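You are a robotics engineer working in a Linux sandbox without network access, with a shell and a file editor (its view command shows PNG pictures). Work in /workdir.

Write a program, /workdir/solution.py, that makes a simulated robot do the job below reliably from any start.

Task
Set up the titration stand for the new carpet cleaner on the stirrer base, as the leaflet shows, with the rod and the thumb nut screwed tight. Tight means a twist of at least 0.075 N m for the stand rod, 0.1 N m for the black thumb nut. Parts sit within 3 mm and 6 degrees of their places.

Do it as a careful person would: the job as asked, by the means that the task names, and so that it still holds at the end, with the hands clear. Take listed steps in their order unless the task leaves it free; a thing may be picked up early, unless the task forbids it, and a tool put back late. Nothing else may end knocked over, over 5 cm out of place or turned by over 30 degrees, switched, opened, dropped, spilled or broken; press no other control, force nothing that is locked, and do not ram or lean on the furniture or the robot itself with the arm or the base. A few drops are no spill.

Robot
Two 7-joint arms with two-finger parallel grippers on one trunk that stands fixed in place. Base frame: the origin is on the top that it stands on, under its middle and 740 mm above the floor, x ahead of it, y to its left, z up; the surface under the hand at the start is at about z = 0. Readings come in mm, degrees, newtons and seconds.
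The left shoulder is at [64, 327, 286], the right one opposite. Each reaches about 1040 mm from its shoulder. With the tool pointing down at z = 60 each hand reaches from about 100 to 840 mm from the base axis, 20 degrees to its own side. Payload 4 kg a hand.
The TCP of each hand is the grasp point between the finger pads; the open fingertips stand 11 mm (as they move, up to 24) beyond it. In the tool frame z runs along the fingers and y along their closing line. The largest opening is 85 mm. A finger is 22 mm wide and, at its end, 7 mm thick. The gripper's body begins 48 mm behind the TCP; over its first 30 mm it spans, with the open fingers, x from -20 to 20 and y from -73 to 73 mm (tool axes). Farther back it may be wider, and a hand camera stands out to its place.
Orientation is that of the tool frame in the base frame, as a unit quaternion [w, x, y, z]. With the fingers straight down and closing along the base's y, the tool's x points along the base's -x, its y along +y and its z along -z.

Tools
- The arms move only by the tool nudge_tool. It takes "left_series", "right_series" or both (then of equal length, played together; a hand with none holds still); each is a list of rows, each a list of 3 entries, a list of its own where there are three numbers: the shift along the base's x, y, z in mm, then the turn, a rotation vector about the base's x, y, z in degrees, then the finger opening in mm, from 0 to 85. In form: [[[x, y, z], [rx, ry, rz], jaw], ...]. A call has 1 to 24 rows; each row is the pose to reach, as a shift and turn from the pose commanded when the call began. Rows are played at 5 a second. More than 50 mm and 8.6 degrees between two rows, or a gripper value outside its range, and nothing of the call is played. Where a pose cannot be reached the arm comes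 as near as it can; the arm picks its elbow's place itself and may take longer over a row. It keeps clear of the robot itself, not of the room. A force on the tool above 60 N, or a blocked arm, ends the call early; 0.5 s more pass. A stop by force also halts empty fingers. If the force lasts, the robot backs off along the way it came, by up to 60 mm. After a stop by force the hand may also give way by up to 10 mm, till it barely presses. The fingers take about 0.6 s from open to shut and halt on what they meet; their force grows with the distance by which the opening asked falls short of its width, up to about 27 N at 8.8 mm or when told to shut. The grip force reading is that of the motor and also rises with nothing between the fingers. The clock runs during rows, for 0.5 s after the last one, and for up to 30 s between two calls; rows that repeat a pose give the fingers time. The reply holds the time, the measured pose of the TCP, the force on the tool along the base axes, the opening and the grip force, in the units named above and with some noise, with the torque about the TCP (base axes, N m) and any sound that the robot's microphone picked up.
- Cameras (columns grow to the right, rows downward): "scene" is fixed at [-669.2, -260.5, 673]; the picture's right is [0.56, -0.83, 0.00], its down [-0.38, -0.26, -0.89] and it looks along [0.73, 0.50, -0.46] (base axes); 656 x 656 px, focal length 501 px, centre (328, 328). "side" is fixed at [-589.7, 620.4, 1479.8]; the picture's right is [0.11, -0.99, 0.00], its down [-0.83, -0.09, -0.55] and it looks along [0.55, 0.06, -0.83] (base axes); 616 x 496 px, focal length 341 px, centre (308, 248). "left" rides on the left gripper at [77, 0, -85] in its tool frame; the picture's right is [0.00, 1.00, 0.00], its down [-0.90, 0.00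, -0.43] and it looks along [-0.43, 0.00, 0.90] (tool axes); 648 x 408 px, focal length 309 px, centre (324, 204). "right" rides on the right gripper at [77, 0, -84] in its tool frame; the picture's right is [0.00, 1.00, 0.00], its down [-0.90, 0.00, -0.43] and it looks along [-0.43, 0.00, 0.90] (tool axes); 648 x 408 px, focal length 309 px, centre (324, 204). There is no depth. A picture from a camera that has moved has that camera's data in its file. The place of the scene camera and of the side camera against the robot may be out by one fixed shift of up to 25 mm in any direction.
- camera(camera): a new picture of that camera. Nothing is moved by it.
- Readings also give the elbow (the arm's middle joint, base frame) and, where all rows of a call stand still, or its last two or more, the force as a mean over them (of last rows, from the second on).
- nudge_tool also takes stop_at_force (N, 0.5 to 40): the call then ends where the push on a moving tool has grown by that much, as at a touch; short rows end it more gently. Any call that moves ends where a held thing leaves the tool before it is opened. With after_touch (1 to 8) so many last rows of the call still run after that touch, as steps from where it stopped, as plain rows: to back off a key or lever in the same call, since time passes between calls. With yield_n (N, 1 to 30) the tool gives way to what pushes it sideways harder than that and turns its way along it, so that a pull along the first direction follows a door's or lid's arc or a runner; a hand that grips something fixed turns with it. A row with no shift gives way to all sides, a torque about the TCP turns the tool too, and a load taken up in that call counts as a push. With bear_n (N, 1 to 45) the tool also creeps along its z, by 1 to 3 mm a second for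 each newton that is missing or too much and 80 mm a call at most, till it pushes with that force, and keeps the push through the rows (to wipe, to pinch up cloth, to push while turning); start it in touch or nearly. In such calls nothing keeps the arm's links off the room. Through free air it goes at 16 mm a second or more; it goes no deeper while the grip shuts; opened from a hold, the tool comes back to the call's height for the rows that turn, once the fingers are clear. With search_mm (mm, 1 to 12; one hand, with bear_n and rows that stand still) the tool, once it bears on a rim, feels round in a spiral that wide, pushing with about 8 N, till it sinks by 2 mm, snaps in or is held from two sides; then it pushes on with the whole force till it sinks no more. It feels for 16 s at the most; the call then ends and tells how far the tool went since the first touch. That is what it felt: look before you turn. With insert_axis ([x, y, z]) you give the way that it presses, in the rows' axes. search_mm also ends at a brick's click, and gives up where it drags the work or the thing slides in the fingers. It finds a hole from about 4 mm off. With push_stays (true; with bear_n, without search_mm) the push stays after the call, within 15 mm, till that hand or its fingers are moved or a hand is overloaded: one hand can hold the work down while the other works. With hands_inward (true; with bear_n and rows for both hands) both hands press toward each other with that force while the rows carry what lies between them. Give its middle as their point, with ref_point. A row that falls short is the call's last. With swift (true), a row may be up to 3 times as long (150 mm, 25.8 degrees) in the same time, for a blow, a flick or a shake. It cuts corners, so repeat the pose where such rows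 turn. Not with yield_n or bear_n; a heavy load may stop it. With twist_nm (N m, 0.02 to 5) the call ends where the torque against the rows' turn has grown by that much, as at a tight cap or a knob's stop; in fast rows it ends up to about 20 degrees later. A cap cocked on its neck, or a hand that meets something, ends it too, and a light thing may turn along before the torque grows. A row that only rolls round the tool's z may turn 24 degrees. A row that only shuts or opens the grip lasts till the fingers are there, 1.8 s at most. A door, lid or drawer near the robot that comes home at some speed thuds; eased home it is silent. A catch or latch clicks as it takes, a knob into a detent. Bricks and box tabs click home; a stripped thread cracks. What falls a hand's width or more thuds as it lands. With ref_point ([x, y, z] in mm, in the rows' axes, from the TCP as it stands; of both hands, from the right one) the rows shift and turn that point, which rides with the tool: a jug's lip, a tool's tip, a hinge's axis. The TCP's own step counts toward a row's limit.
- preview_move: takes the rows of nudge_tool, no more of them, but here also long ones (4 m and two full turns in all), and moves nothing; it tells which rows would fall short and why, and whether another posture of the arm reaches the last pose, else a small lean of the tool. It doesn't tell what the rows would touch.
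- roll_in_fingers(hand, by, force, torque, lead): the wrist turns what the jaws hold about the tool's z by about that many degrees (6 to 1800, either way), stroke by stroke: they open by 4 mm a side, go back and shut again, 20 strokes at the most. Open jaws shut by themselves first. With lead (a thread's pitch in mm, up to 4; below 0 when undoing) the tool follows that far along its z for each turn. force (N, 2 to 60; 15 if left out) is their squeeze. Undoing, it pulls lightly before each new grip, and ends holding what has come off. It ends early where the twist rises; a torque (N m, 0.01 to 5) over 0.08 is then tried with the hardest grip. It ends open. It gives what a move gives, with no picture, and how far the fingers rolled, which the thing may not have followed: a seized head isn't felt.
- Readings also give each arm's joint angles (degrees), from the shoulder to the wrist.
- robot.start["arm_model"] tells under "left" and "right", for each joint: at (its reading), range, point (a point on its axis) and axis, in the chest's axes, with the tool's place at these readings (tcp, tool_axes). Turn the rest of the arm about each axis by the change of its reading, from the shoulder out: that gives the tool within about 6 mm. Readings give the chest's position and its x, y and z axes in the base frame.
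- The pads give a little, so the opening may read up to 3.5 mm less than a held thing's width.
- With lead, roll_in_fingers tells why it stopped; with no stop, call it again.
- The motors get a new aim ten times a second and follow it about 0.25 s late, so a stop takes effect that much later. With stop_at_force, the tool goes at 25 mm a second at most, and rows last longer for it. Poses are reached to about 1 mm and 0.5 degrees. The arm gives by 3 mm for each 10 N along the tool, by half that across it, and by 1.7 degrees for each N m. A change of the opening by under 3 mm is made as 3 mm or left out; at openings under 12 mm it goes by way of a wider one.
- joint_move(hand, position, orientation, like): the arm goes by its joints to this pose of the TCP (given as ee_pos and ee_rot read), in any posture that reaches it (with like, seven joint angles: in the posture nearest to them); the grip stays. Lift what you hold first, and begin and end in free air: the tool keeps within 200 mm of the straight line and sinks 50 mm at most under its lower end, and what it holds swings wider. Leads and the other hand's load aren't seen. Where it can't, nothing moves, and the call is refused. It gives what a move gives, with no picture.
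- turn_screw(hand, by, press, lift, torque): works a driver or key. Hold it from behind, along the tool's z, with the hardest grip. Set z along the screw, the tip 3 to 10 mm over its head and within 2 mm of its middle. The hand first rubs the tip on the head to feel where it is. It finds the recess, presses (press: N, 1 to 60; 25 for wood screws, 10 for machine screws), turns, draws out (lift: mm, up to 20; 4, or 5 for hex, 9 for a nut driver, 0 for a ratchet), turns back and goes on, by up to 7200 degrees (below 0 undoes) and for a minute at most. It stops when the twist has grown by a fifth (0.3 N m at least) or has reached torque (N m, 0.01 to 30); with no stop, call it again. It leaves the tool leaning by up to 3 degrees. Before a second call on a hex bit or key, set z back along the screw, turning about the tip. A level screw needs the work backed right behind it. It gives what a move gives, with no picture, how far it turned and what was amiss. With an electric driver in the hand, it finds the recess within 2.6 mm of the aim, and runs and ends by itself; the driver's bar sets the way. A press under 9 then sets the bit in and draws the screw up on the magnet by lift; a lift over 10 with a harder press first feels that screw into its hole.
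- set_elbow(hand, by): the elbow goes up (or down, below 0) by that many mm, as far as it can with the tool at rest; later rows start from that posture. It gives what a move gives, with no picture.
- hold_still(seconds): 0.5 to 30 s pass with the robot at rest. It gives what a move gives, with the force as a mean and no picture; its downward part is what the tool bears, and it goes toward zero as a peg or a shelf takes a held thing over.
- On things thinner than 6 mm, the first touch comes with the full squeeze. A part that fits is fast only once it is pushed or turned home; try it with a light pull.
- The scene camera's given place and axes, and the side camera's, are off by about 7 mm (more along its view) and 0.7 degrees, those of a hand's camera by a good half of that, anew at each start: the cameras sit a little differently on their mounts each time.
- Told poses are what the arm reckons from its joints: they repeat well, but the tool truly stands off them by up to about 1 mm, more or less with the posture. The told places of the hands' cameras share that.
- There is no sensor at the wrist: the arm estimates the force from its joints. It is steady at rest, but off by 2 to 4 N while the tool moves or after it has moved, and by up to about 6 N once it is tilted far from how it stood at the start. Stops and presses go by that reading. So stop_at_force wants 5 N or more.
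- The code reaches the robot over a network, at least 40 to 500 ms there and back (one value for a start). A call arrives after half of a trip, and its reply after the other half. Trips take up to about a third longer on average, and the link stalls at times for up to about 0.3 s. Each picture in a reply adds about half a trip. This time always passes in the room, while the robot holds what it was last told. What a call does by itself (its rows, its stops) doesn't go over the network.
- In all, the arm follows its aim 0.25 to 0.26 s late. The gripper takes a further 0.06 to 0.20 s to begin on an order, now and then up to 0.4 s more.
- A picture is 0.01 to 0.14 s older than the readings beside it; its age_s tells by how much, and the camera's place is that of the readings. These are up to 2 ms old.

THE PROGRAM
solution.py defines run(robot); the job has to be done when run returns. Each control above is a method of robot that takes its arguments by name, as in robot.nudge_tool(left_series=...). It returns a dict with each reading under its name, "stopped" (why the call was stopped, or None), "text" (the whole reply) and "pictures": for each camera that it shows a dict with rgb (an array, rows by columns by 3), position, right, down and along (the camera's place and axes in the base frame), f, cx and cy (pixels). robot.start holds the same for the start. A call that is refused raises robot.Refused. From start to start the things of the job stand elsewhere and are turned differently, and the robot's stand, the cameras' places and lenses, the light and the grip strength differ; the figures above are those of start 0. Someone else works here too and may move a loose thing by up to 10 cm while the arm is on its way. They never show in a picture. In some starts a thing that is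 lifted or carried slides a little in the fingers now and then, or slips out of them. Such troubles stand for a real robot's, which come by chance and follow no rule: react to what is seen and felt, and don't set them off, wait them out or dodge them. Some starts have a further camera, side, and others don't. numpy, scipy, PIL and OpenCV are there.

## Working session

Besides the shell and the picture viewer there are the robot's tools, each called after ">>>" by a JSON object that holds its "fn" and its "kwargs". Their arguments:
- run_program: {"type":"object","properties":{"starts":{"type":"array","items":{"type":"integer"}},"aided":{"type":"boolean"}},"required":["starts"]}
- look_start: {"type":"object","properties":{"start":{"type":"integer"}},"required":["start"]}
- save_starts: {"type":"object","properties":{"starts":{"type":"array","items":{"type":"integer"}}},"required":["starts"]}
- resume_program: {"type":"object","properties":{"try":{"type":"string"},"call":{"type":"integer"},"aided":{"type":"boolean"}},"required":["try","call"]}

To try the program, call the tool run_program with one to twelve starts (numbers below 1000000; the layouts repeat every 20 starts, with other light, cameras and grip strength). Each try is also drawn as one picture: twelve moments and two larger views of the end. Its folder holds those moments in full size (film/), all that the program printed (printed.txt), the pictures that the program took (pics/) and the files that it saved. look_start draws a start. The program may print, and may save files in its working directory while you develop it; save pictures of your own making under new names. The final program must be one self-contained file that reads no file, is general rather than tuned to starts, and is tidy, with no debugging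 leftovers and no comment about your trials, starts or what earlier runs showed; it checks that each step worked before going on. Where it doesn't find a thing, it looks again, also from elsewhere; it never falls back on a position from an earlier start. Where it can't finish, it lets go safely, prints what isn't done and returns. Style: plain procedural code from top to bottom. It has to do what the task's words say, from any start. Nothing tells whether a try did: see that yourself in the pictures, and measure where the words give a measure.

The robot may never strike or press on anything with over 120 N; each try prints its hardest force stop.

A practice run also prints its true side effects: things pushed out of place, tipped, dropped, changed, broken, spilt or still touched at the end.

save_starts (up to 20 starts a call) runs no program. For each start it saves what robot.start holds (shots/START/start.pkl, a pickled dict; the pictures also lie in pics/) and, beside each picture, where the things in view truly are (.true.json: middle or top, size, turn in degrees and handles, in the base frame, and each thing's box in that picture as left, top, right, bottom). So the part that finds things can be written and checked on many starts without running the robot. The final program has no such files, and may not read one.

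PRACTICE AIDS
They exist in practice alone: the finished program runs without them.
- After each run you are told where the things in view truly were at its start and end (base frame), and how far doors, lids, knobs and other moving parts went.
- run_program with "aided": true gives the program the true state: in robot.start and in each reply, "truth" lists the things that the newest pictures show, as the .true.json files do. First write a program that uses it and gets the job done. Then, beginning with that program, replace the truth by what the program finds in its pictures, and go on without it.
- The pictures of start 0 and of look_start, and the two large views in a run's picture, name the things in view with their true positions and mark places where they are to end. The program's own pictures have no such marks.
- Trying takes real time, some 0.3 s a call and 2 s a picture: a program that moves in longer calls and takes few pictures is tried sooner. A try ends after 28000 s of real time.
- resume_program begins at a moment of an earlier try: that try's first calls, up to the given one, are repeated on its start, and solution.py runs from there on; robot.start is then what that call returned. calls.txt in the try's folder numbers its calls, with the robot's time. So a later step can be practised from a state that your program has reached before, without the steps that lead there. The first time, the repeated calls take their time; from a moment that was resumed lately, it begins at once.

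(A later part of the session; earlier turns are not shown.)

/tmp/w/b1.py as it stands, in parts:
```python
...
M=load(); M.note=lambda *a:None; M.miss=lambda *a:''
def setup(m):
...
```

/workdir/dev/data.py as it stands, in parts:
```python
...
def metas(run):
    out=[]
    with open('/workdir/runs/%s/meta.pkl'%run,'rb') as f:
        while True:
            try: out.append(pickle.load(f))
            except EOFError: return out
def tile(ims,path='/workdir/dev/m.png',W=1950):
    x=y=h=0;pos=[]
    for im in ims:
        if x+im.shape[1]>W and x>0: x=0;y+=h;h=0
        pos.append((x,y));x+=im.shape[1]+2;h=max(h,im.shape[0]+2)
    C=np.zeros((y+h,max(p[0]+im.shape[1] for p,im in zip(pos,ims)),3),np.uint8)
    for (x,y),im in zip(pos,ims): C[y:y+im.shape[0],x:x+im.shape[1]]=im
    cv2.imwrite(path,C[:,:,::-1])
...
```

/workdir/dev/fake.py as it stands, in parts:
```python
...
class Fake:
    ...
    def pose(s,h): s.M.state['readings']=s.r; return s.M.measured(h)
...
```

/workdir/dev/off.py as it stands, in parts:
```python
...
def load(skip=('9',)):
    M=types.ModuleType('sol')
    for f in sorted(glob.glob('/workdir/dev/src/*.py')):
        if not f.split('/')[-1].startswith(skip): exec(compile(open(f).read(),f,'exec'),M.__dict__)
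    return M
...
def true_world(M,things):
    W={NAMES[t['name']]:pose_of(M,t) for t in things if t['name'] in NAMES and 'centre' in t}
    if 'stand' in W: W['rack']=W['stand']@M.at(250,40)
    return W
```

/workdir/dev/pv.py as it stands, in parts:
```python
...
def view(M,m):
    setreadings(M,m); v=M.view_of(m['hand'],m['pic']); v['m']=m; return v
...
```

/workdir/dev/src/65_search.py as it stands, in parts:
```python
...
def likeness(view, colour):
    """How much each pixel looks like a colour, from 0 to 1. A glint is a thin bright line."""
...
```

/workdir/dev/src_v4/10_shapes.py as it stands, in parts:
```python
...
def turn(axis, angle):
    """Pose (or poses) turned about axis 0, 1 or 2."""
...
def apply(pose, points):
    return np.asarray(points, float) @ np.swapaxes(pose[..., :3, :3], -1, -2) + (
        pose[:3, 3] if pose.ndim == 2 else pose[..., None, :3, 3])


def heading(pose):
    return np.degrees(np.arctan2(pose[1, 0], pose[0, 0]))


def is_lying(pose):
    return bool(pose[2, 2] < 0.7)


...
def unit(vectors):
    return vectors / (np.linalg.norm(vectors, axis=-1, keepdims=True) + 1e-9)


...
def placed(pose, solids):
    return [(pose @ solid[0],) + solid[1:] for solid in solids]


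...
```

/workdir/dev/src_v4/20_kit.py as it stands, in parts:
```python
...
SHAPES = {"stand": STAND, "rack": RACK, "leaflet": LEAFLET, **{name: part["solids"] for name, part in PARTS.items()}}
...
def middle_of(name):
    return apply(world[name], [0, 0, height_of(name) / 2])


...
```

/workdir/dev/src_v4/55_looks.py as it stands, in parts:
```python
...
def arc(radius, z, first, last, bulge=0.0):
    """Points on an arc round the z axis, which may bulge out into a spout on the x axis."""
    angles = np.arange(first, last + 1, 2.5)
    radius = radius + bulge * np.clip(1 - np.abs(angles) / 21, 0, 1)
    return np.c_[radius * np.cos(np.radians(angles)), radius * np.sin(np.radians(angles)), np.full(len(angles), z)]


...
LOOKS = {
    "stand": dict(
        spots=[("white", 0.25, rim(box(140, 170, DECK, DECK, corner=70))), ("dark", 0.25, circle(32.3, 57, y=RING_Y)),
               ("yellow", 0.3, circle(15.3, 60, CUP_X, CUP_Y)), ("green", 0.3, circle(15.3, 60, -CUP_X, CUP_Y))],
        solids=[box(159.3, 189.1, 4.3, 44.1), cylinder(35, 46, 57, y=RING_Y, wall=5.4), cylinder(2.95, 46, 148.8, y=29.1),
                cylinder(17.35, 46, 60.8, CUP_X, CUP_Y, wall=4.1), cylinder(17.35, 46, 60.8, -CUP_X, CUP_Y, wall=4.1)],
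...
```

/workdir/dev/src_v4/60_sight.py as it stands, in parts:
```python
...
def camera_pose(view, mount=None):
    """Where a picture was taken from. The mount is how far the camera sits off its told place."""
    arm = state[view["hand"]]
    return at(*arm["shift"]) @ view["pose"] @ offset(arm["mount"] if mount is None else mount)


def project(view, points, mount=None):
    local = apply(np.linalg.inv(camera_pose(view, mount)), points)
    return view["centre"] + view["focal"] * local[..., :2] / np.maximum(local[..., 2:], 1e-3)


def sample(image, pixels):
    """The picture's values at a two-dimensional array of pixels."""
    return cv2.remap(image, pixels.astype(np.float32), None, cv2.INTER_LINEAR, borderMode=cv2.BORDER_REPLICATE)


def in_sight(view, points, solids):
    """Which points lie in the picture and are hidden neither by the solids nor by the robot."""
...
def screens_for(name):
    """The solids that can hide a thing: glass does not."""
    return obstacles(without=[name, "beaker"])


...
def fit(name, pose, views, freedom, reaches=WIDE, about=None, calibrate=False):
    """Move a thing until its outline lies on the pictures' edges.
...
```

View /workdir/dev/m.png

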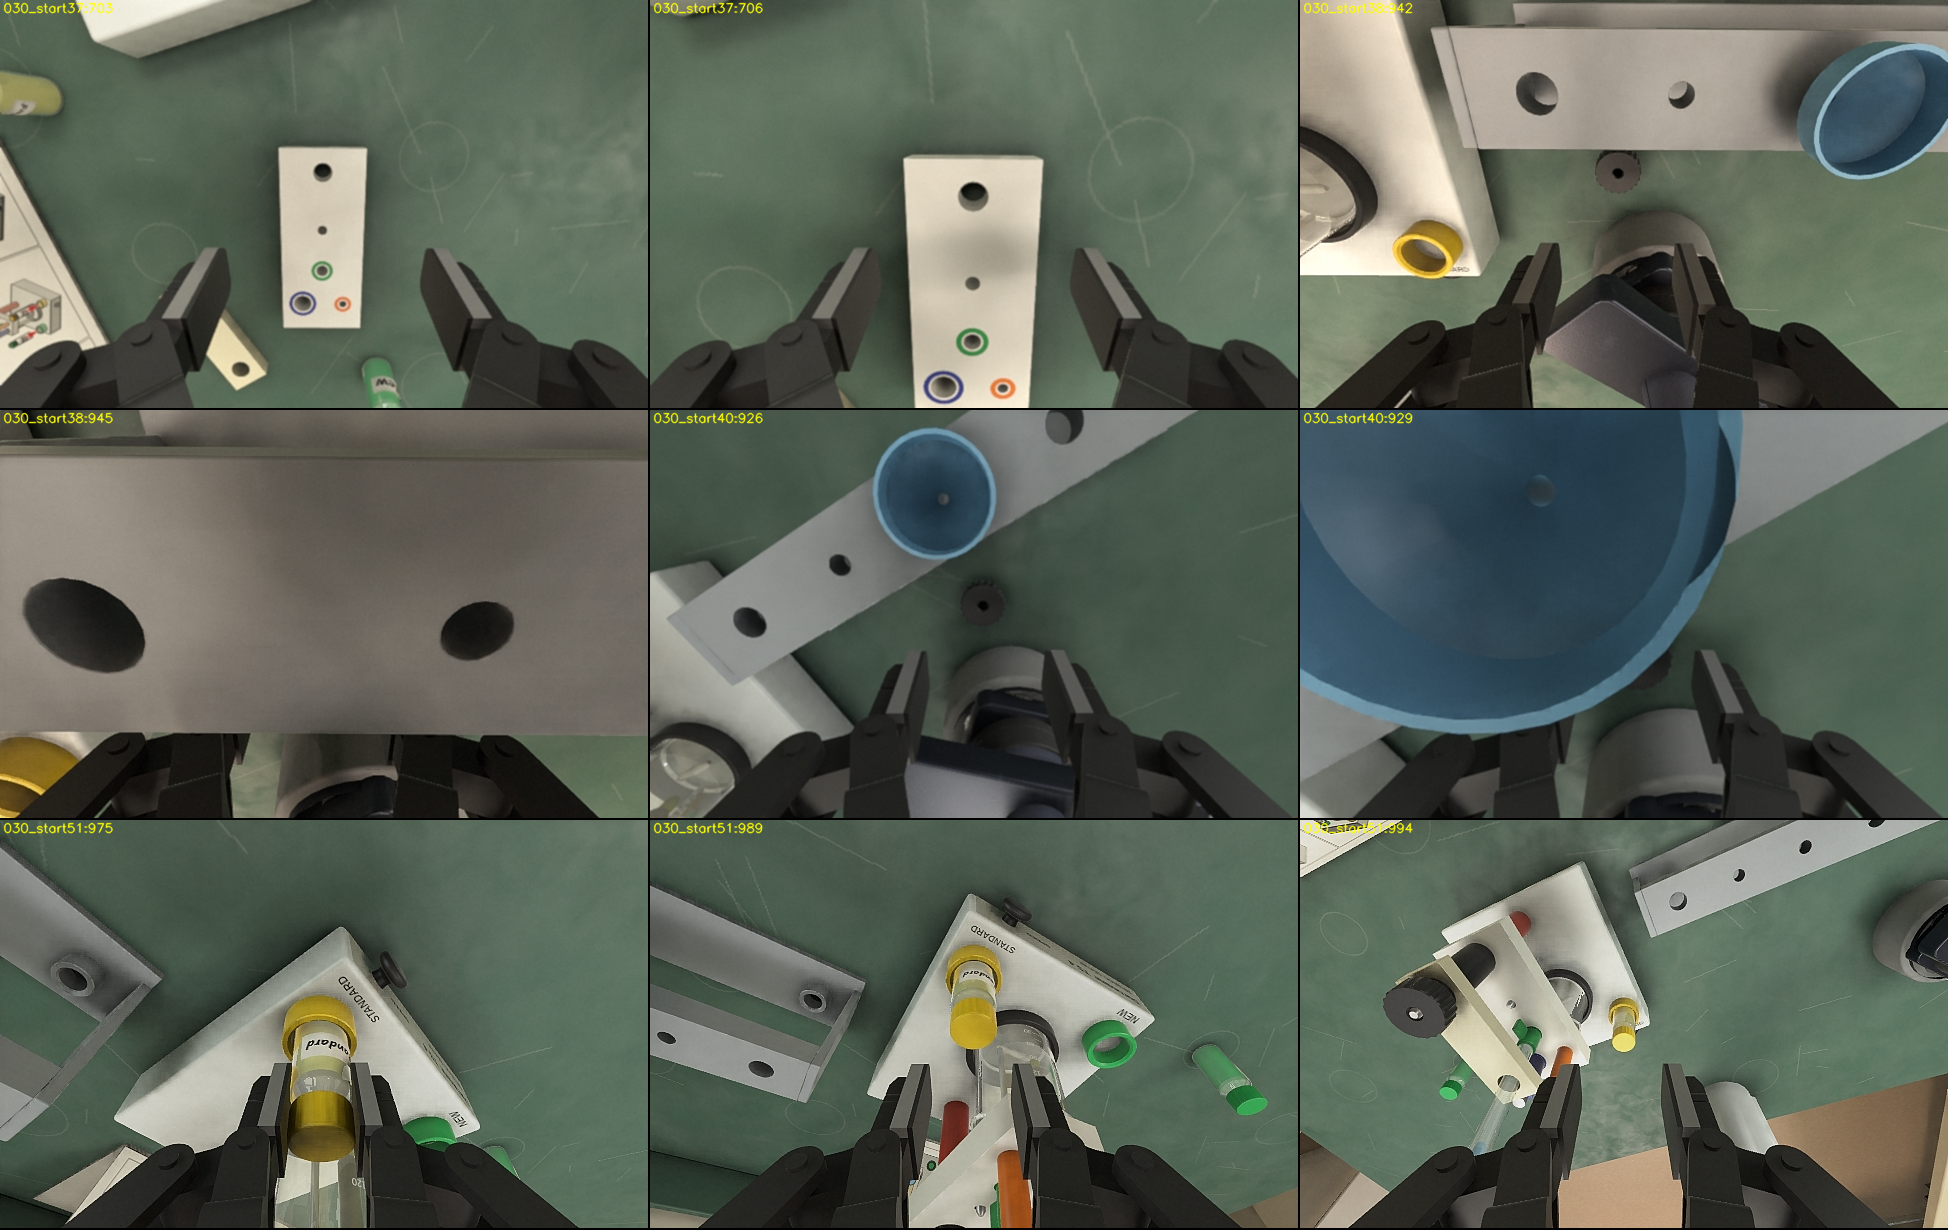

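```bash
cd /workdir; grep -h "twist" runs/02[789]_*/log.txt | cut -c1-120; grep -h "arrival" runs/02[6789]_*/log.txt | cut -c1-330 | head -20; cat /tmp/w/tw.py
```

```text
 442.5   screwed stand rod 0.2 16 the twist at the wrist rose to the torque asked for 17.0 [-0.19, -0.05, 0.1]
1173.0   screwed thumb nut 0.1 14 the twist at the wrist rose to the torque asked for 101.0 [-0.04, 0.22, 0.03]
 420.2   screwed stand rod -0.8 14 the twist at the wrist rose to the torque asked for 42.0 [0.24, 0.13, -0.19]
 423.8   screwed stand rod -0.3 14 the twist at the wrist rose to the torque asked for 42.0 [-0.21, 0.16, -0.14]
1036.7   screwed thumb nut 0.9 14 the twist at the wrist rose to the torque asked for 93.0 [0.13, 0.26, -0.13]
 467.3   screwed stand rod -1.0 15 the twist at the wrist rose to the torque asked for 68.0 [-0.03, -0.09, 0.01]
 486.6   screwed stand rod -0.5 14 the twist at the wrist rose to the torque asked for 42.0 [0.03, -0.07, -0.12]
1387.9   screwed thumb nut -0.2 14 the twist at the wrist rose to the torque asked for 101.0 [-0.29, -0.18, 0.02]
 424.2   screwed stand rod -0.9 14 the twist at the wrist rose to the torque asked for 42.0 [-0.03, 0.02, -0.12]
1106.3   screwed thumb nut 0.9 14 the twist at the wrist rose to the torque asked for 93.0 [-0.09, -0.04, -0.18]
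 443.4   screwed stand rod -0.8 15 the twist at the wrist rose to the torque asked for 2.0 [0.06, 0.0, -0.03]
1174.1   screwed thumb nut 1.2 14 the twist at the wrist rose to the torque asked for 101.0 [-0.25, -0.04, -0.1]
 451.2   screwed stand rod -0.4 14 the twist at the wrist rose to the torque asked for 42.0 [0.05, 0.49, -0.01]
1352.9   screwed thumb nut 1.1 14 the twist at the wrist rose to the torque asked for 61.0 [0.06, -0.02, -0.03]
 438.4   screwed stand rod -0.6 15 the twist at the wrist rose to the torque asked for 2.0 [0.05, 0.05, 0.29]
1173.7   screwed thumb nut 0.7 14 the twist at the wrist rose to the torque asked for 101.0 [-0.08, 0.07, 0.04]
 485.7   screwed stand rod -0.2 15 the twist at the wrist rose to the torque asked for 2.0 [0.0, -0.1, 0.01]
 447.3   screwed stand rod -1.5 15 the twist at the wrist rose to the torque asked for 2.0 [-0.14, -0.38, -0.22]
1229.2   screwed thumb nut 0.4 14 the twist at the wrist rose to the torque asked for 92.0 [0.02, -0.05, -0.02]
 489.8   screwed stand rod -0.2 14 the twist at the wrist rose to the torque asked for 42.0 [-0.11, -0.02, -0.09]
1482.8   screwed thumb nut 0.4 14 the twist at the wrist rose to the torque asked for 92.0 [0.05, 0.12, -0.06]
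 478.6   screwed stand rod -1.1 15 the twist at the wrist rose to the torque asked for 2.0 [0.19, -0.25, -0.04]
1332.4   screwed thumb nut 0.3 14 the twist at the wrist rose to the torque asked for 124.0 [-0.27, -0.4, 0.01]
 471.8   screwed stand rod -0.5 14 the twist at the wrist rose to the torque asked for 56.0 [0.06, 0.12, -0.03]
1290.8   screwed thumb nut -0.6 14 the twist at the wrist rose to the torque asked for 93.0 [0.04, 0.22, 0.12]
 491.9   screwed stand rod -0.9 15 the twist at the wrist rose to the torque asked for 2.0 [-0.07, 0.15, -0.02]
 478.1   screwed stand rod -1.1 14 the twist at the wrist rose to the torque asked for 42.0 [-0.07, 0.24, 0.05]
1330.1   screwed thumb nut 0.5 14 the twist at the wrist rose to the torque asked for 101.0 [0.3, 0.2, -0.03]
 565.9   screwed stand rod -0.8 14 the twist at the wrist rose to the torque asked for 42.0 [-0.21, 0.21, -0.12]
 483.2   screwed stand rod -1.6 15 the twist at the wrist rose to the torque asked for 2.0 [-0.26, -0.11, 0.09]
1393.5   twist burette 4 6.3 err [0.3 0.5 0. ] yaw 7 tilt 0
1861.6   screwed thumb nut -0.0 14 the twist at the wrist rose to the torque asked for 93.0 [-0.32, -0.11, -0.01]
2520.0   twist yellow vial 4 3.7 err [0.2 0.3 0. ] yaw -2 tilt 0
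2798.3   twist green vial 4 -1.2 err [-0.3  0.6  0. ] yaw -1 tilt 0
 566.8   screwed stand rod -0.1 14 the twist at the wrist rose to the torque asked for 41.0 [0.21, 0.04, -0.1]
 614.1   screwed stand rod -0.7 14 the twist at the wrist rose to the torque asked for 42.0 [-0.24, 0.12, 0.08]
1775.8   twist burette 4 3.7 err [ 0.7 -0.4  0. ] yaw 4 tilt 0
2121.1   screwed thumb nut 0.5 14 the twist at the wrist rose to the torque asked for 101.0 [0.06, 0.23, -0.14]
2305.8   twist yellow vial 4 -0.0 err [0.  0.1 0. ] yaw 0 tilt 0
 529.6   arrival right 39.74959119286639 0.5123483523702738 None time_s: 529.6
 792.9   arrival left 17.417519915303707 0.0 None time_s: 792.9
 418.1   arrival right 40.421405220501654 0.3612629178717331 None time_s: 418.1
 802.5   arrival left 35.625089879386344 0.2724150586341919 stopped in row 5 (left hand): the held thing left the tool; the commanded pose is now the measured one time_s: 802.5
 743.2   arrival left 1.0107441900866079 0.22921656127372195 stopped (left hand): the held thing left the tool; the commanded pose is now the measured one time_s: 743.2
 220.6   arrival left 16.109779436604683 0.279883975192943 stopped in row 6 (left hand): the held thing left the tool; the commanded pose is now the measured one time_s: 220.6
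2086.6   arrival left 8.894451691488813 0.17363400198759957 None time_s: 2086.6
2089.3   arrival left 170.0000294117621 0.0 None time_s: 2089.3
2092.0   arrival left 169.99999999999997 0.0 None time_s: 2092.0
2094.9   arrival left 170.0000294117621 0.0 None time_s: 2094.9
2097.8   arrival left 169.2 0.0 None time_s: 2097.8
2100.5   arrival left 170.00002941176217 0.0 None time_s: 2100.5
2103.4   arrival left 170.00002941176217 0.0 None time_s: 2103.4
2106.3   arrival left 170.0 0.0 None time_s: 2106.3
1465.7   arrival right 4.304011006607379 0.31175396605551914 None time_s: 1465.7
from b1 import *
import pv
ims=[]
for run in ['029_start32','029_start39']:
    ms=[m for m in metas(run) if m['tag'].startswith('look_from') and 'short black spacer' in m['seated'] and 'burette' not in m['seated'] and 'burette' in m['world'] and m['world']['burette'][2,3]>100][:4]
    views=[setup(m) for m in ms]
    W={}
    for m in ms: W.update(true_world(M,m['truth']))
    T=W['burette']; P=M.world['burette']
    for d in (-20,-10,0,10,20):
        P0=P@M.turn(2,float(d))
        a=M.turned_to_mark('burette',P0,views); b,s=M.fit('burette',a,views,(1,1,0,0,0,8),M.NARROW); c,s2=M.fit('burette',P0,views,(1,1,0,0,0,8))
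        print(run,d,*['%.1f'%M.heading(np.linalg.inv(T)@x) for x in (a,b,c)],s,s2)
    for v,m in zip(views,ms):
        v['m']=m; c=M.project(v,M.apply(T,[0,8,45])); x,y=int(c[0]),int(c[1])
        im=cv2.resize(m['pic']['rgb'][y-40:y+40,x-40:x+40],None,fx=6,fy=6,interpolation=cv2.INTER_CUBIC)
        for p in (M.project(v,M.apply(T,M.outline('burette',M.apply(np.linalg.inv(T),M.camera_pose(v)[:3,3]))[:,:3]))-[x-40,y-40]+.5)*6-.5: cv2.circle(im,(int(p[0]),int(p[1])),1,(255,0,255),-1)
        ims.append(im)
tile(ims,W=1940)
```

```bash
cd /workdir; grep -B4 -A22 "arrival right \(39\|40\)\|arrival left 17\.4" runs/02[6789]_*/log.txt | cut -c1-220 | head -120
```

```text
runs/026_start2/log.txt- 514.9     recognise long red spacer 0.86 err [-0.7 -0.1  0. ] yaw 117 tilt 0
runs/026_start2/log.txt- 519.6     hold long red spacer 0.76 op 24.1 [0.  0.5 0. ] err [ 0.1 -0.5  0. ] yaw 117 tilt 0
runs/026_start2/log.txt- 521.7     hold long red spacer 0.79 op 24.1 [ 0.  -0.4  0.8] err [ 0.2 -0.5 -0.2] yaw 117 tilt 0
runs/026_start2/log.txt- 525.3 DROP long red spacer 60.0 [234.7 364.9] None None
runs/026_start2/log.txt: 529.6   arrival right 39.74959119286639 0.5123483523702738 None time_s: 529.6
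runs/026_start2/log.txt-left_ee_pos: [126.3, 592.0, 400.5]
runs/026_start2/log.txt-left_ee_rot: [-0.001, 0.788, 0.616, 0.0]
runs/026_start2/log.txt-left_ft_force: [-1.2, 2.6, -1.3]
runs/026_start2/log.txt-left_ft_torque: [-0.19, -0.18, -0.03]
runs/026_start2/log.txt-left_opening: 85.2
runs/026_start2/log.txt-left_grasp_force: 0.1
runs/026_start2/log.txt-left_joint angles: [-72.6, -6.1, 3.0, 95.1, 0.4, 91.0, -0.5]
runs/026_start2/log.txt-left_elbow: [42.0, 289.0, 704.1]
runs/026_start2/log.txt-right_ee_pos: [285.8, 394.4, 158.7]
runs/026_start2/log.txt-right_ee_rot: [-0.065, 0.913, -0.377, -0.143]
runs/026_start2/log.txt-right_ft_force: [-0.8,
runs/026_start2/log.txt- 529.6 FAILED long red spacer Trouble('the right hand did not get where it was sent')
runs/026_start2/log.txt- 529.6 plan yellow vial left tilt 12.0 cost 2.3 (0, 48) 43 [0. 0.]
runs/026_start2/log.txt- 547.5     recognise yellow vial 0.86 err [ 0.8 -0.   0. ] yaw -39 tilt 0
runs/026_start2/log.txt- 548.8     recognise yellow vial 0.84 err [0.5 0.2 0. ] yaw -39 tilt 0
runs/026_start2/log.txt- 553.9     hold yellow vial 0.88 op 24.8 [-0.  -0.3  0. ] err [ 0.5  0.4 -0. ] yaw -39 tilt 0
runs/026_start2/log.txt- 556.0     hold yellow vial 0.68 op 24.8 [-0.  -0.1 -0.4] err [ 0.2  0.6 -0.1] yaw -39 tilt 0
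runs/026_start2/log.txt- 559.5 DROP yellow vial 120.0 [274.7 364.9] None None
runs/026_start2/log.txt- 565.6   REST yellow vial [{'name': 'yellow cleaner vial', 'centre': [267.0, 309.0, 13.0], 'size': [25.0, 25.0, 66.0], 'yaw': -123.0, 'tilt': 90, 'foot_top_z': [-3.0, 28.0]}]
runs/026_start2/log.txt- 570.8   REST yellow vial [{'name': 'yellow cleaner vial', 'centre': [267.0, 309.0, 13.0], 'size': [25.0, 25.0, 66.0], 'yaw': -123.0, 'tilt': 90, 'foot_top_z': [-3.0, 28.0]}]
runs/026_start2/log.txt- 580.0   REST yellow vial [{'name': 'yellow cleaner vial', 'centre': [267.0, 309.0, 13.0], 'size': [25.0, 25.0, 66.0], 'yaw': -123.0, 'tilt': 90, 'foot_top_z': [-3.0, 28.0]}]
runs/026_start2/log.txt- 580.0 plan green vial right tilt 0.0 cost 1.3 (0, 48) 43 [0. 0.]
--
runs/026_start2/log.txt- 772.8     recognise burette arm 0.95 err [-0.4  0.2  0. ] yaw 0 tilt 0
runs/026_start2/log.txt- 777.5     hold burette arm 0.95 op 30.0 [ 0.  -0.4  0. ] err [-0.   0.4 -0. ] yaw 0 tilt 0
runs/026_start2/log.txt- 779.7     hold burette arm 0.94 op 30.0 [-0.  -0.2  0.6] err [0.2 0.3 0.9] yaw 0 tilt 0
runs/026_start2/log.txt- 788.9 DROP burette arm 220.0 [ 154.8 -235.1] stopped in row 5 (left hand): the arm was blocked (arm near the other arm); the commanded pose is now the measured one None
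runs/026_start2/log.txt: 792.9   arrival left 17.417519915303707 0.0 None time_s: 792.9
runs/026_start2/log.txt-left_ee_pos: [135.7, -259.0, 290.1]
runs/026_start2/log.txt-left_ee_rot: [0.001, 0.995, -0.003, -0.104]
runs/026_start2/log.txt-left_ft_force: [-1.6, 1.8, -1.4]
runs/026_start2/log.txt-left_ft_torque: [-0.22, -0.16, 0.02]
runs/026_start2/log.txt-left_opening: 85.2
runs/026_start2/log.txt-left_grasp_force: 0.1
runs/026_start2/log.txt-left_joint angles: [76.7, 43.7, 0.5, 45.8, -11.9, 93.2, -76.5]
runs/026_start2/log.txt-left_elbow: [132.0, 48.1, 590.0]
runs/026_start2/log.txt-left hand out of reach, approached as far as the arm can: row 3 (row 3: the arm would meet the othe
runs/026_start2/log.txt- 792.9 FAILED burette arm Trouble('the left hand did not get where it was sent')
--
runs/026_start8/log.txt- 392.7     recognise funnel 0.87 err [ 0.3 -0.3  0. ] yaw 0 tilt 0
runs/026_start8/log.txt- 398.6     hold funnel 0.71 op 34.7 [-0. -0.  0.] err [ 0.3 -0.3  0. ] yaw 0 tilt 0
runs/026_start8/log.txt- 400.9     hold funnel 0.65 op 34.7 [0.  0.1 0.4] err [0.1 0.4 0.4] yaw 0 tilt 0
runs/026_start8/log.txt- 413.6 DROP funnel 200.0 [240.5 361.2] None None
runs/026_start8/log.txt: 418.1   arrival right 40.421405220501654 0.3612629178717331 None time_s: 418.1
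runs/026_start8/log.txt-left_ee_pos: [122.0, 593.0, 399.8]
runs/026_start8/log.txt-left_ee_rot: [-0.002, 0.783, 0.623, -0.002]
runs/026_start8/log.txt-left_ft_force: [1.3, 1.6, 0.6]
runs/026_start8/log.txt-left_ft_torque: [-0.11, 0.15, -0.06]
runs/026_start8/log.txt-left_opening: 84.9
runs/026_start8/log.txt-left_grasp_force: 0.0
runs/026_start8/log.txt-left_joint angles: [-73.2, -6.1, 3.0, 95.1, 0.6, 90.9, -0.8]
runs/026_start8/log.txt-left_elbow: [42.2, 288.9, 704.1]
runs/026_start8/log.txt-right_ee_pos: [258.5, 345.5, 273.6]
runs/026_start8/log.txt-right_ee_rot: [-0.042, 0.919, -0.379, -0.096]
runs/026_start8/log.txt-right_ft_force: [-1.5,
runs/026_start8/log.txt- 418.1 FAILED funnel Trouble('the right hand did not get where it was sent')
runs/026_start8/log.txt- 418.1 plan pH electrode left tilt 12.0 cost 2.9 (0, 112) 35.6 [0. 0.]
runs/026_start8/log.txt- 440.4     recognise pH electrode 0.79 err [1.1 0.3 0. ] yaw 0 tilt 0
runs/026_start8/log.txt- 442.4     recognise pH electrode 0.80 err [1.1 0.  0. ] yaw 0 tilt 0
runs/026_start8/log.txt- 449.0     hold pH electrode 0.60 op 17.7 [-0.   0.2  0. ] err [ 1.1 -0.2  0. ] yaw 0 tilt 0
runs/026_start8/log.txt- 451.9     hold pH electrode 0.40 op 17.7 [-0.  -0.5 -0.2] err [1.  0.4 0.4] yaw 0 tilt 0
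runs/026_start8/log.txt- 462.0 DROP pH electrode 200.0 [240.5 361.2] None None
runs/026_start8/log.txt- 470.3   REST pH electrode [{'name': 'plug-head pH electrode', 'centre': [172.0, 404.0, 8.0], 'size': [18.0, 18.0, 134.0], 'yaw': -133.0, 'tilt': 88, 'foot_top_z': [-6.0, 22.0]}]
runs/026_start8/log.txt- 470.3 plan temperature probe left tilt -12.0 cost 2.6 (0, 108) 32 [0. 0.]
runs/026_start8/log.txt- 482.8     recognise temperature probe 0.83 err [ 0.2 -0.6  0. ] yaw 0 tilt 0
runs/026_start8/log.txt- 484.7     recognise temperature probe 0.83 err [ 0.2 -0.7  0. ] yaw 0 tilt 0
```

```bash
cd /tmp/w; cat > vt.py <<'EOF'
from b1 import *
import glob,os
sets=[]
for d in sorted(glob.glob('/workdir/runs/02[789]_*'))+sorted(glob.glob('/workdir/runs/03*')):
    run=os.path.basename(d)
    if not os.path.exists(d+'/meta.pkl'): continue
    ms=metas(run); i=0; W={}
    groups=[]; cur=[]
    for m in ms:
        if m['tag'].startswith('look_from'): cur.append(m)
        else:
            if cur: groups.append(cur)
            cur=[]
    if cur: groups.append(cur)
    for g in groups[1:]:
        if 'funnel' not in g[0]['seated']: continue
        for name in M.VIALS:
            sel=[]
            for m in g:
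                if name not in m['world']: continue
                v=setup(m); mid=M.middle_of(name); loc=M.apply(np.linalg.inv(M.camera_pose(v)),mid)
                if np.hypot(*loc[:2])<15 and loc[2]<345 : sel.append(m)
            if sel:
                W={}
                for m in sel: W.update(true_world(M,m['truth']))
                if name in W and not M.is_lying(sel[0]['world'][name]): sets.append((run,name,sel,W[name]))
pickle.dump(sets,open('vsets.pkl','wb')); print(len(sets),[(s[0],s[1][0],len(s[2]),int(s[3][2,3])) for s in sets])
EOF
python3 vt.py
```

```text
32 [('027_start0', 'y', 3, 0), ('027_start0', 'g', 4, 0), ('027_start3', 'y', 4, 0), ('027_start3', 'g', 4, 0), ('028_start22', 'y', 4, 0), ('028_start22', 'g', 4, 0), ('028_start24', 'y', 4, 0), ('028_start24', 'g', 4, 0), ('028_start25', 'y', 4, 0), ('028_start25', 'g', 4, 0), ('028_start26', 'y', 4, 0), ('028_start26', 'g', 4, 0), ('028_start27', 'y', 4, 0), ('028_start27', 'g', 4, 0), ('028_start29', 'y', 4, 0), ('028_start29', 'g', 4, 0), ('028_start30', 'y', 4, 0), ('028_start30', 'g', 4, 0), ('028_start32', 'y', 2, 0), ('028_start32', 'g', 4, 0), ('028_start33', 'y', 4, 0), ('028_start33', 'g', 4, 0), ('028_start39', 'y', 4, 0), ('029_start32', 'y', 2, 0), ('029_start32', 'y', 4, 45), ('029_start32', 'g', 4, 0), ('029_start32', 'g', 8, 0), ('029_start32', 'g', 4, 45), ('029_start39', 'y', 4, 0), ('029_start39', 'y', 4, 45), ('029_start39', 'g', 1, 0), ('029_start39', 'g', 4, 0)]
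```

```bash
cd /tmp/w; cat > vt2.py <<'EOF'
from b1 import *
sets=pickle.load(open('vsets.pkl','rb'))
def chroma(view):
    logs=np.log(view['image']+6)
    t=cv2.transform(logs,np.array([[1/3,1/3,1/3],[1,-1,0],[0,-1,1]]))
    few=t[::4,::4].reshape(-1,3); g=few[np.argsort(np.abs(few[:,1]+few[:,2]+0.33))[:max(300,np.sum(np.abs(few[:,1]+few[:,2]+0.33)<0.12))]]
    return t-np.median(g,0)
def unroll(v,pose,img,zs,r=12.5):
    a=np.arange(-180,180,1.0)
    P=np.stack([np.c_[r*np.cos(np.radians(a)),r*np.sin(np.radians(a)),np.full(len(a),z)] for z in zs])
    W=M.apply(pose,P.reshape(-1,3)); px=M.project(v,W).reshape(len(zs),-1,2)
    n=(P[0]*[1,1,0]/r)@pose[:3,:3].T; eye=M.unit((M.camera_pose(v)[:3,3]-W[:len(a)])*[1,1,0])
    return M.sample(img,px),(n*eye).sum(-1)
if __name__=='__main__':
  ims=[]
  for run,name,sel,T in sets[4:8]+[s for s in sets if s[3][2,3]>20]:
    for m in sel:
        v=setup(m); P=M.fit(name,T,[v],(1,1,0,0,0,0),M.NARROW)[0]
        im,f=unroll(v,P,v['image'],np.arange(45,10,-0.25)); im=im*(f>0)[None,:,None]
        im=im.astype(np.uint8); im[:6,20]=255; im[:6,160]=255; im[-6:,20]=255; im[-6:,160]=255
        ims.append(lab(np.ascontiguousarray(np.roll(im,90,1)),run+name[0]))
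  tile(ims,W=1460)
EOF
python3 vt2.py
```

```text
(no output)
```

View /workdir/dev/m.png

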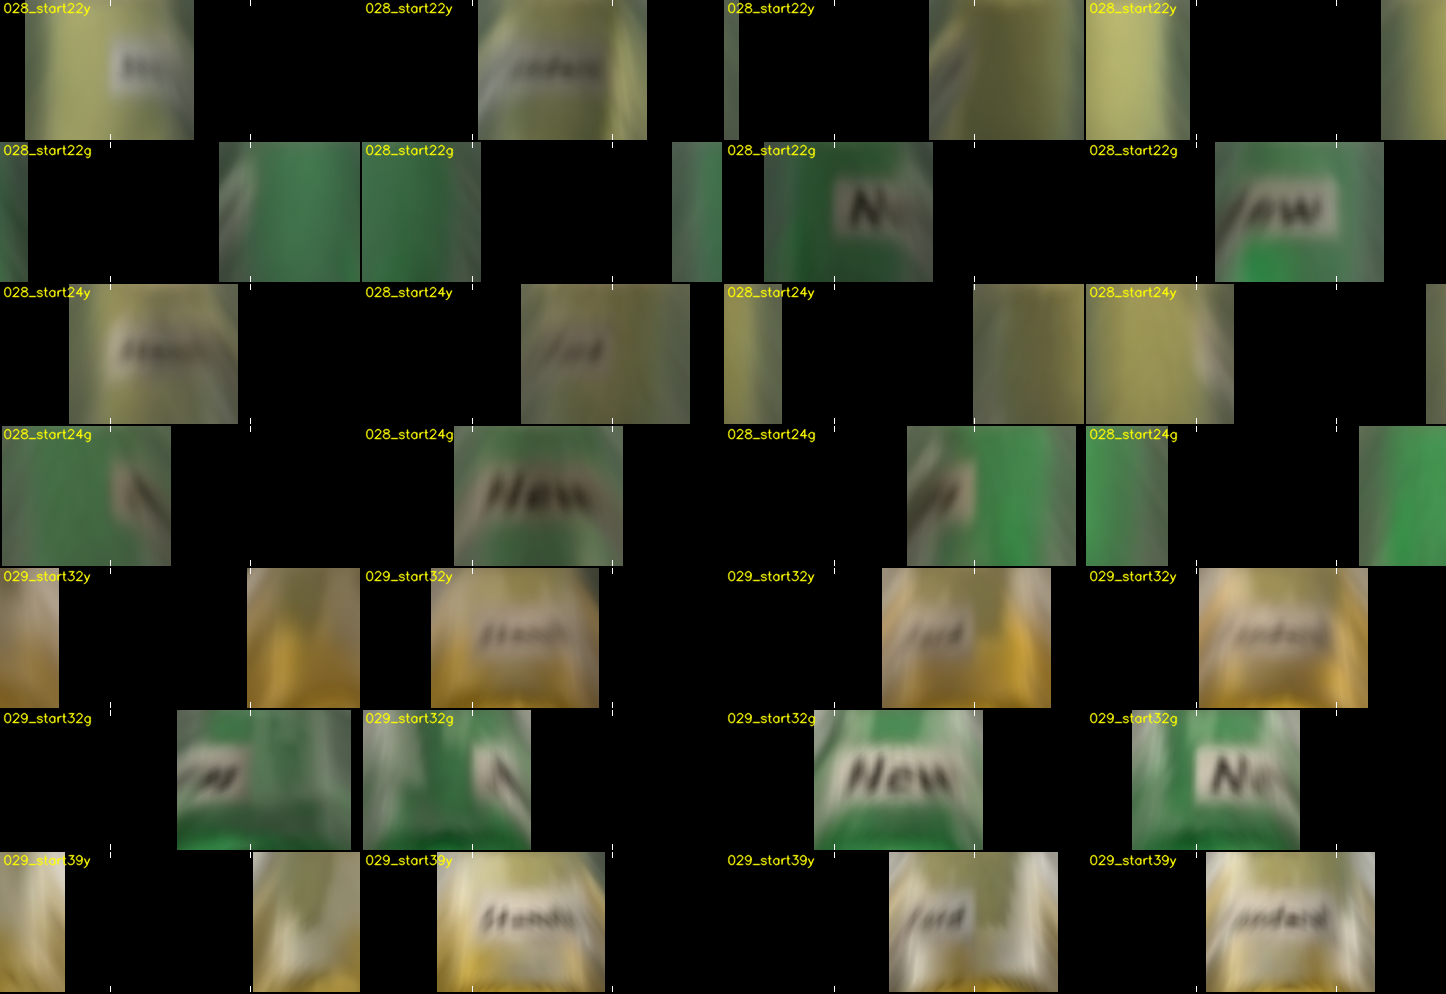

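```bash
cd /tmp/w; cat > vt3.py <<'EOF'
from vt2 import *
def ink(view):
    b=np.log(view['image']+6).mean(-1)
    return np.clip((cv2.morphologyEx(b,cv2.MORPH_CLOSE,np.ones((7,7)))-b-0.03)/0.3,0,1)
if __name__=='__main__':
  acc={n:[0,0,0] for n in M.VIALS}; zs=np.arange(40,16,-0.25)
  for run,name,sel,T in sets:
    for m in sel:
        v=setup(m); P,s=M.fit(name,T,[v],(1,1,0,0,0,0),M.NARROW)
        if not s>0.5: continue
        im,f=unroll(v,P,ink(v),zs); w=np.clip(f-0.5,0,1)**2
        ch,_=unroll(v,P,v['image'],zs)
        acc[name][0]+=im*w; acc[name][1]+=w; acc[name][2]+=ch*w[None,:,None]
  ims=[]
  for n in M.VIALS:
    A=acc[n][0]/acc[n][1]; ims.append(cv2.resize(np.repeat((A[:,:200]*255/A.max()).astype(np.uint8)[...,None],3,2),None,fx=4,fy=4))
    ims.append(cv2.resize((acc[n][2]/acc[n][1][None,:,None])[:,:200].astype(np.uint8),None,fx=4,fy=4))
    print(n,'z',dict(zip(zs[::4],(A[::4,35:145].mean(1)*100).astype(int))))
    print({int(a):int(100*x) for a,x in zip(np.arange(-180,10,2),A[(zs>25.5)&(zs<30.5)].mean(0)[::2])})
  tile(ims,W=1700)
EOF
python3 vt3.py
```

```text
yellow vial z {np.float64(40.0): np.int64(9), np.float64(39.0): np.int64(7), np.float64(38.0): np.int64(4), np.float64(37.0): np.int64(2), np.float64(36.0): np.int64(1), np.float64(35.0): np.int64(0), np.float64(34.0): np.int64(0), np.float64(33.0): np.int64(0), np.float64(32.0): np.int64(1), np.float64(31.0): np.int64(9), np.float64(30.0): np.int64(29), np.float64(29.0): np.int64(57), np.float64(28.0): np.int64(69), np.float64(27.0): np.int64(58), np.float64(26.0): np.int64(28), np.float64(25.0): np.int64(7), np.float64(24.0): np.int64(1), np.float64(23.0): np.int64(0), np.float64(22.0): np.int64(1), np.float64(21.0): np.int64(1), np.float64(20.0): np.int64(2), np.float64(19.0): np.int64(3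), np.float64(18.0): np.int64(4), np.float64(17.0): np.int64(6)}
{-180: 1, -178: 1, -176: 0, -174: 1, -172: 1, -170: 0, -168: 0, -166: 0, -164: 0, -162: 0, -160: 0, -158: 0, -156: 0, -154: 0, -152: 4, -150: 11, -148: 25, -146: 41, -144: 56, -142: 61, -140: 58, -138: 45, -136: 36, -134: 42, -132: 51, -130: 57, -128: 54, -126: 43, -124: 30, -122: 22, -120: 28, -118: 40, -116: 49, -114: 53, -112: 54, -110: 50, -108: 43, -106: 39, -104: 42, -102: 47, -100: 50, -98: 50, -96: 51, -94: 52, -92: 50, -90: 46, -88: 44, -86: 49, -84: 57, -82: 63, -80: 69, -78: 70, -76: 66, -74: 56, -72: 49, -70: 49, -68: 54, -66: 59, -64: 60, -62: 58, -60: 52, -58: 46, -56: 44, -54: 45, -52: 42, -50: 35, -48: 31, -46: 36, -44: 46, -42: 57, -40: 63, -38: 68, -36: 69, -34: 62, -32: 45, -30: 25, -28: 10, -26: 3, -24: 1, -22: 0, -20: 1, -18: 3, -16: 4, -14: 5, -12: 6, -10: 5, -8: 4, -6: 3, -4: 3, -2: 2, 0: 2, 2: 1, 4: 1, 6: 0, 8: 0}
green vial z {np.float64(40.0): np.int64(49), np.float64(39.0): np.int64(43), np.float64(38.0): np.int64(32), np.float64(37.0): np.int64(16), np.float64(36.0): np.int64(5), np.float64(35.0): np.int64(1), np.float64(34.0): np.int64(3), np.float64(33.0): np.int64(11), np.float64(32.0): np.int64(19), np.float64(31.0): np.int64(31), np.float64(30.0): np.int64(53), np.float64(29.0): np.int64(73), np.float64(28.0): np.int64(82), np.float64(27.0): np.int64(79), np.float64(26.0): np.int64(66), np.float64(25.0): np.int64(46), np.float64(24.0): np.int64(20), np.float64(23.0): np.int64(4), np.float64(22.0): np.int64(0), np.float64(21.0): np.int64(1), np.float64(20.0): np.int64(4), np.float64(19.0): np.int64(8), np.float64(18.0): np.int64(10), np.float64(17.0): np.int64(11)}
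{-180: 5, -178: 6, -176: 7, -174: 8, -172: 9, -170: 10, -168: 10, -166: 8, -164: 5, -162: 2, -160: 0, -158: 0, -156: 0, -154: 0, -152: 0, -150: 0, -148: 3, -146: 13, -144: 38, -142: 70, -140: 88, -138: 94, -136: 90, -134: 79, -132: 70, -130: 71, -128: 77, -126: 79, -124: 79, -122: 81, -120: 87, -118: 94, -116: 92, -114: 80, -112: 56, -110: 31, -108: 23, -106: 36, -104: 57, -102: 72, -100: 81, -98: 85, -96: 84, -94: 81, -92: 78, -90: 79, -88: 80, -86: 76, -84: 66, -82: 48, -80: 33, -78: 32, -76: 50, -74: 75, -72: 87, -70: 87, -68: 79, -66: 69, -64: 63, -62: 65, -60: 75, -58: 85, -56: 90, -54: 91, -52: 88, -50: 80, -48: 70, -46: 67, -44: 74, -42: 80, -40: 79, -38: 67, -36: 46, -34: 20, -32: 5, -30: 1, -28: 0, -26: 0, -24: 0, -22: 0, -20: 0, -18: 0, -16: 2, -14: 4, -12: 5, -10: 6, -8: 6, -6: 5, -4: 4, -2: 4, 0: 3, 2: 2, 4: 1, 6: 1, 8: 1}
```

View /workdir/dev/m.png

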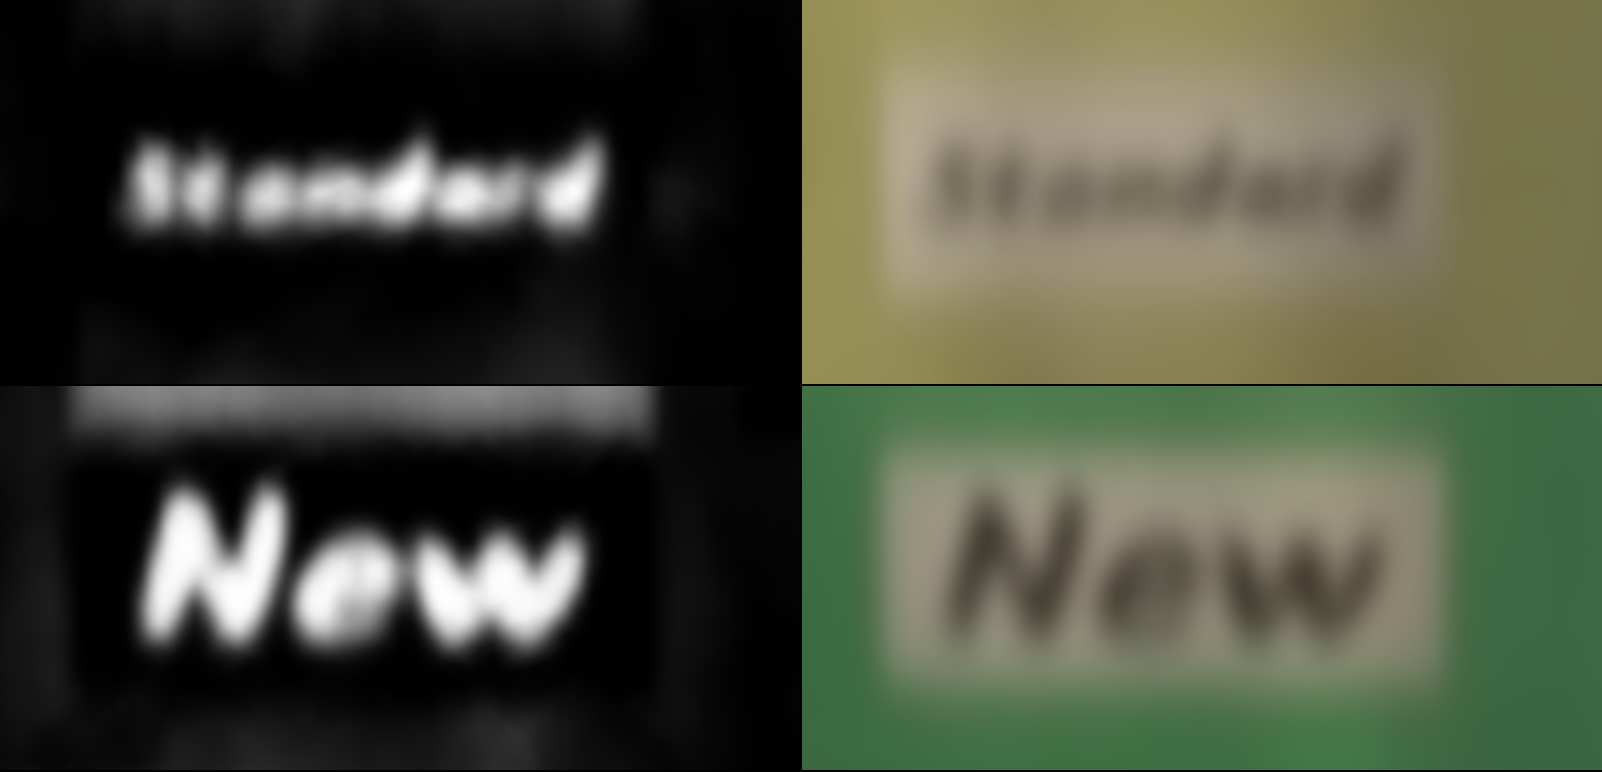

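```bash
cd /tmp/w; cat > vt4.py <<'EOF'
from vt3 import *
_l=M.likeness
M.likeness=lambda v,c: ink(v) if c=='ink' else _l(v,c)
def arcs(first,last,zs): return np.vstack([M.arc(12.5,z,first,last) for z in zs])
Z=(26.5,28,29.5); ZL=(23, 25.5, 28, 30.5, 33)
def marks(name,kind):
    a,b={'y':(-147.5,-31.25),'g':(-143.75,-35)}[name[0]]
    old=[("plain",w,arcs(f,l,ZL)) for w,f,l in ((-1,-175,-162.5),(1,-157.5,-145),(1,-35,-22.5),(-1,-17.5,-5))]
    ink=[("ink",w,arcs(f,l,Z)) for w,f,l in ((-1,a-8.75,a-1.25),(1,a+1.25,a+8.75),(1,b-8.75,b-1.25),(-1,b+1.25,b+8.75))]
    body=[("ink",1,arcs(a+1.25,b-1.25,Z)),("plain",1,arcs(-157.5,-22.5,ZL))]
    return dict(old=old,ink=ink+body,both=ink+body+old,half=ink+body+[(c,w/2,p) for c,w,p in old])[kind]
def per_view(name,pose,views):
    turns,score=M.turn(2,np.arange(0.0,360,1.25)),0
    poses=[M.fit(name,pose,[v],(1,1,0,0,0,0),M.NARROW)[0] for v in views]
    for colour,weight,mark in M.LOOKS[name]['mark']:
        ring,index=np.unique(M.apply(turns,mark).round(2).reshape(-1,3),axis=0,return_inverse=True)
        tot=0;ws=0.1
        for v,P in zip(views,poses):
            solids=M.screens_for(name)+M.placed(P,[s for s in M.SHAPES[name] if s[2]])
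            pts,on=M.apply(P,ring),M.apply(P@M.turn(2,5.0),ring)
            w=M.in_sight(v,pts,solids)*((M.project(v,on)-M.project(v,pts))**2).sum(-1)
            tot=tot+w*M.sample(M.likeness(v,colour),M.project(v,pts[None]))[0]; ws=ws+w
        score=score+weight*(tot/ws)[index.reshape(len(turns),-1)].mean(1)
    return pose@turns[score.argmax()]
if __name__=='__main__':
  R={}
  for run,name,sel,T in sets:
    views=[setup(m) for m in sel]
    P=M.fit(name,T,views,(1,1,0,0,0,0),M.NARROW)[0]; out=[]
    for kind in ('old','ink','both','half'):
        M.LOOKS[name]['mark']=marks(name,kind)
        for f in (M.turned_to_mark,per_view):
            e=M.heading(np.linalg.inv(T)@f(name,P,views)); R.setdefault((kind,f.__name__),[]).append(e); out.append(e)
    print(run,name[0],len(sel),int(T[2,3]),np.array(out))
  for k,v in R.items(): v=np.array(v); print(k,'rms %.2f mean %.2f n>3: %d'%(np.sqrt(np.mean(np.minimum(abs(v),8)**2)),np.clip(v,-8,8).mean(),(abs(v)>3).sum()))
EOF
python3 vt4.py
```

```text
027_start0 y 3 0 [0.   0.   1.25 1.25 0.   1.25 0.   1.25]
027_start0 g 4 0 [0. 0. 0. 0. 0. 0. 0. 0.]
027_start3 y 4 0 [ 1.25  1.25 -1.25 -1.25 -1.25  0.   -1.25  0.  ]
027_start3 g 4 0 [-2.5  -1.25 -2.5  -2.5  -2.5  -2.5  -2.5  -2.5 ]
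028_start22 y 4 0 [-5.   -6.25 -0.   -0.   -1.25 -2.5  -0.   -1.25]
028_start22 g 4 0 [ 1.25 -0.   -0.   -0.   -0.   -0.   -0.   -0.  ]
028_start24 y 4 0 [-1.25 -1.25 -1.25 -0.   -1.25 -1.25 -1.25 -1.25]
028_start24 g 4 0 [ 0.    0.   -1.25 -1.25  0.    0.   -1.25  0.  ]
028_start25 y 4 0 [ 1.25  1.25 -0.    1.25 -0.    1.25 -0.    1.25]
028_start25 g 4 0 [ 1.25  1.25 -1.25 -0.   -1.25 -0.   -1.25 -0.  ]
028_start26 y 4 0 [-0.   -0.    1.25  1.25  1.25 -0.    1.25  1.25]
028_start26 g 4 0 [ 1.25  1.25 -1.25 -1.25 -1.25 -0.   -1.25 -1.25]
028_start27 y 4 0 [-0. -0. -0. -0. -0. -0. -0. -0.]
028_start27 g 4 0 [-1.25 -2.5  -0.   -0.   -0.   -0.   -0.   -0.  ]
028_start29 y 4 0 [0. 0. 0. 0. 0. 0. 0. 0.]
028_start29 g 4 0 [-0.   -0.   -2.5  -1.25 -1.25 -1.25 -1.25 -1.25]
028_start30 y 4 0 [-2.5  -1.25 -3.75 -1.25 -3.75 -1.25 -3.75 -1.25]
028_start30 g 4 0 [-1.25 -1.25 -2.5  -2.5  -2.5  -1.25 -2.5  -2.5 ]
028_start32 y 2 0 [7.5  8.75 0.   1.25 5.   6.25 5.   3.75]
028_start32 g 4 0 [ 0.   -1.25 -1.25 -1.25 -1.25 -1.25 -1.25 -1.25]
028_start33 y 4 0 [1.25 1.25 1.25 0.   1.25 1.25 1.25 0.  ]
028_start33 g 4 0 [ 0.    0.   -1.25 -1.25 -1.25 -1.25 -1.25 -1.25]
028_start39 y 4 0 [1.25 0.   0.   0.   0.   0.   0.   0.  ]
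029_start32 y 2 0 [7.5 7.5 0.  0.  5.  5.  2.5 2.5]
029_start32 y 4 45 [-2.5  -2.5   0.   -1.25  0.   -2.5   0.   -2.5 ]
029_start32 g 4 0 [-1.25 -1.25 -1.25 -1.25 -1.25 -1.25 -1.25 -1.25]
029_start32 g 8 0 [ 0.    0.   -1.25 -1.25  0.   -1.25 -1.25 -1.25]
029_start32 g 4 45 [-1.25 -1.25 -1.25 -1.25 -1.25 -1.25 -1.25 -1.25]
029_start39 y 4 0 [0. 0. 0. 0. 0. 0. 0. 0.]
029_start39 y 4 45 [-0.   -0.   -1.25 -1.25 -1.25 -1.25 -1.25 -1.25]
029_start39 g 1 0 [91.25 91.25 -2.5  -2.5  -2.5  -3.75 -2.5  -2.5 ]
029_start39 g 4 0 [0.   1.25 0.   0.   0.   0.   0.   0.  ]
('old', 'turned_to_mark') rms 2.73 mean 0.41 n>3: 4
('old', 'per_view') rms 2.83 mean 0.34 n>3: 4
('ink', 'turned_to_mark') rms 1.38 mean -0.74 n>3: 1
('ink', 'per_view') rms 1.17 mean -0.55 n>3: 0
('both', 'turned_to_mark') rms 1.80 mean -0.39 n>3: 3
('both', 'per_view') rms 1.91 mean -0.27 n>3: 3
('half', 'turned_to_mark') rms 1.64 mean -0.51 n>3: 2
('half', 'per_view') rms 1.45 mean -0.43 n>3: 1
```

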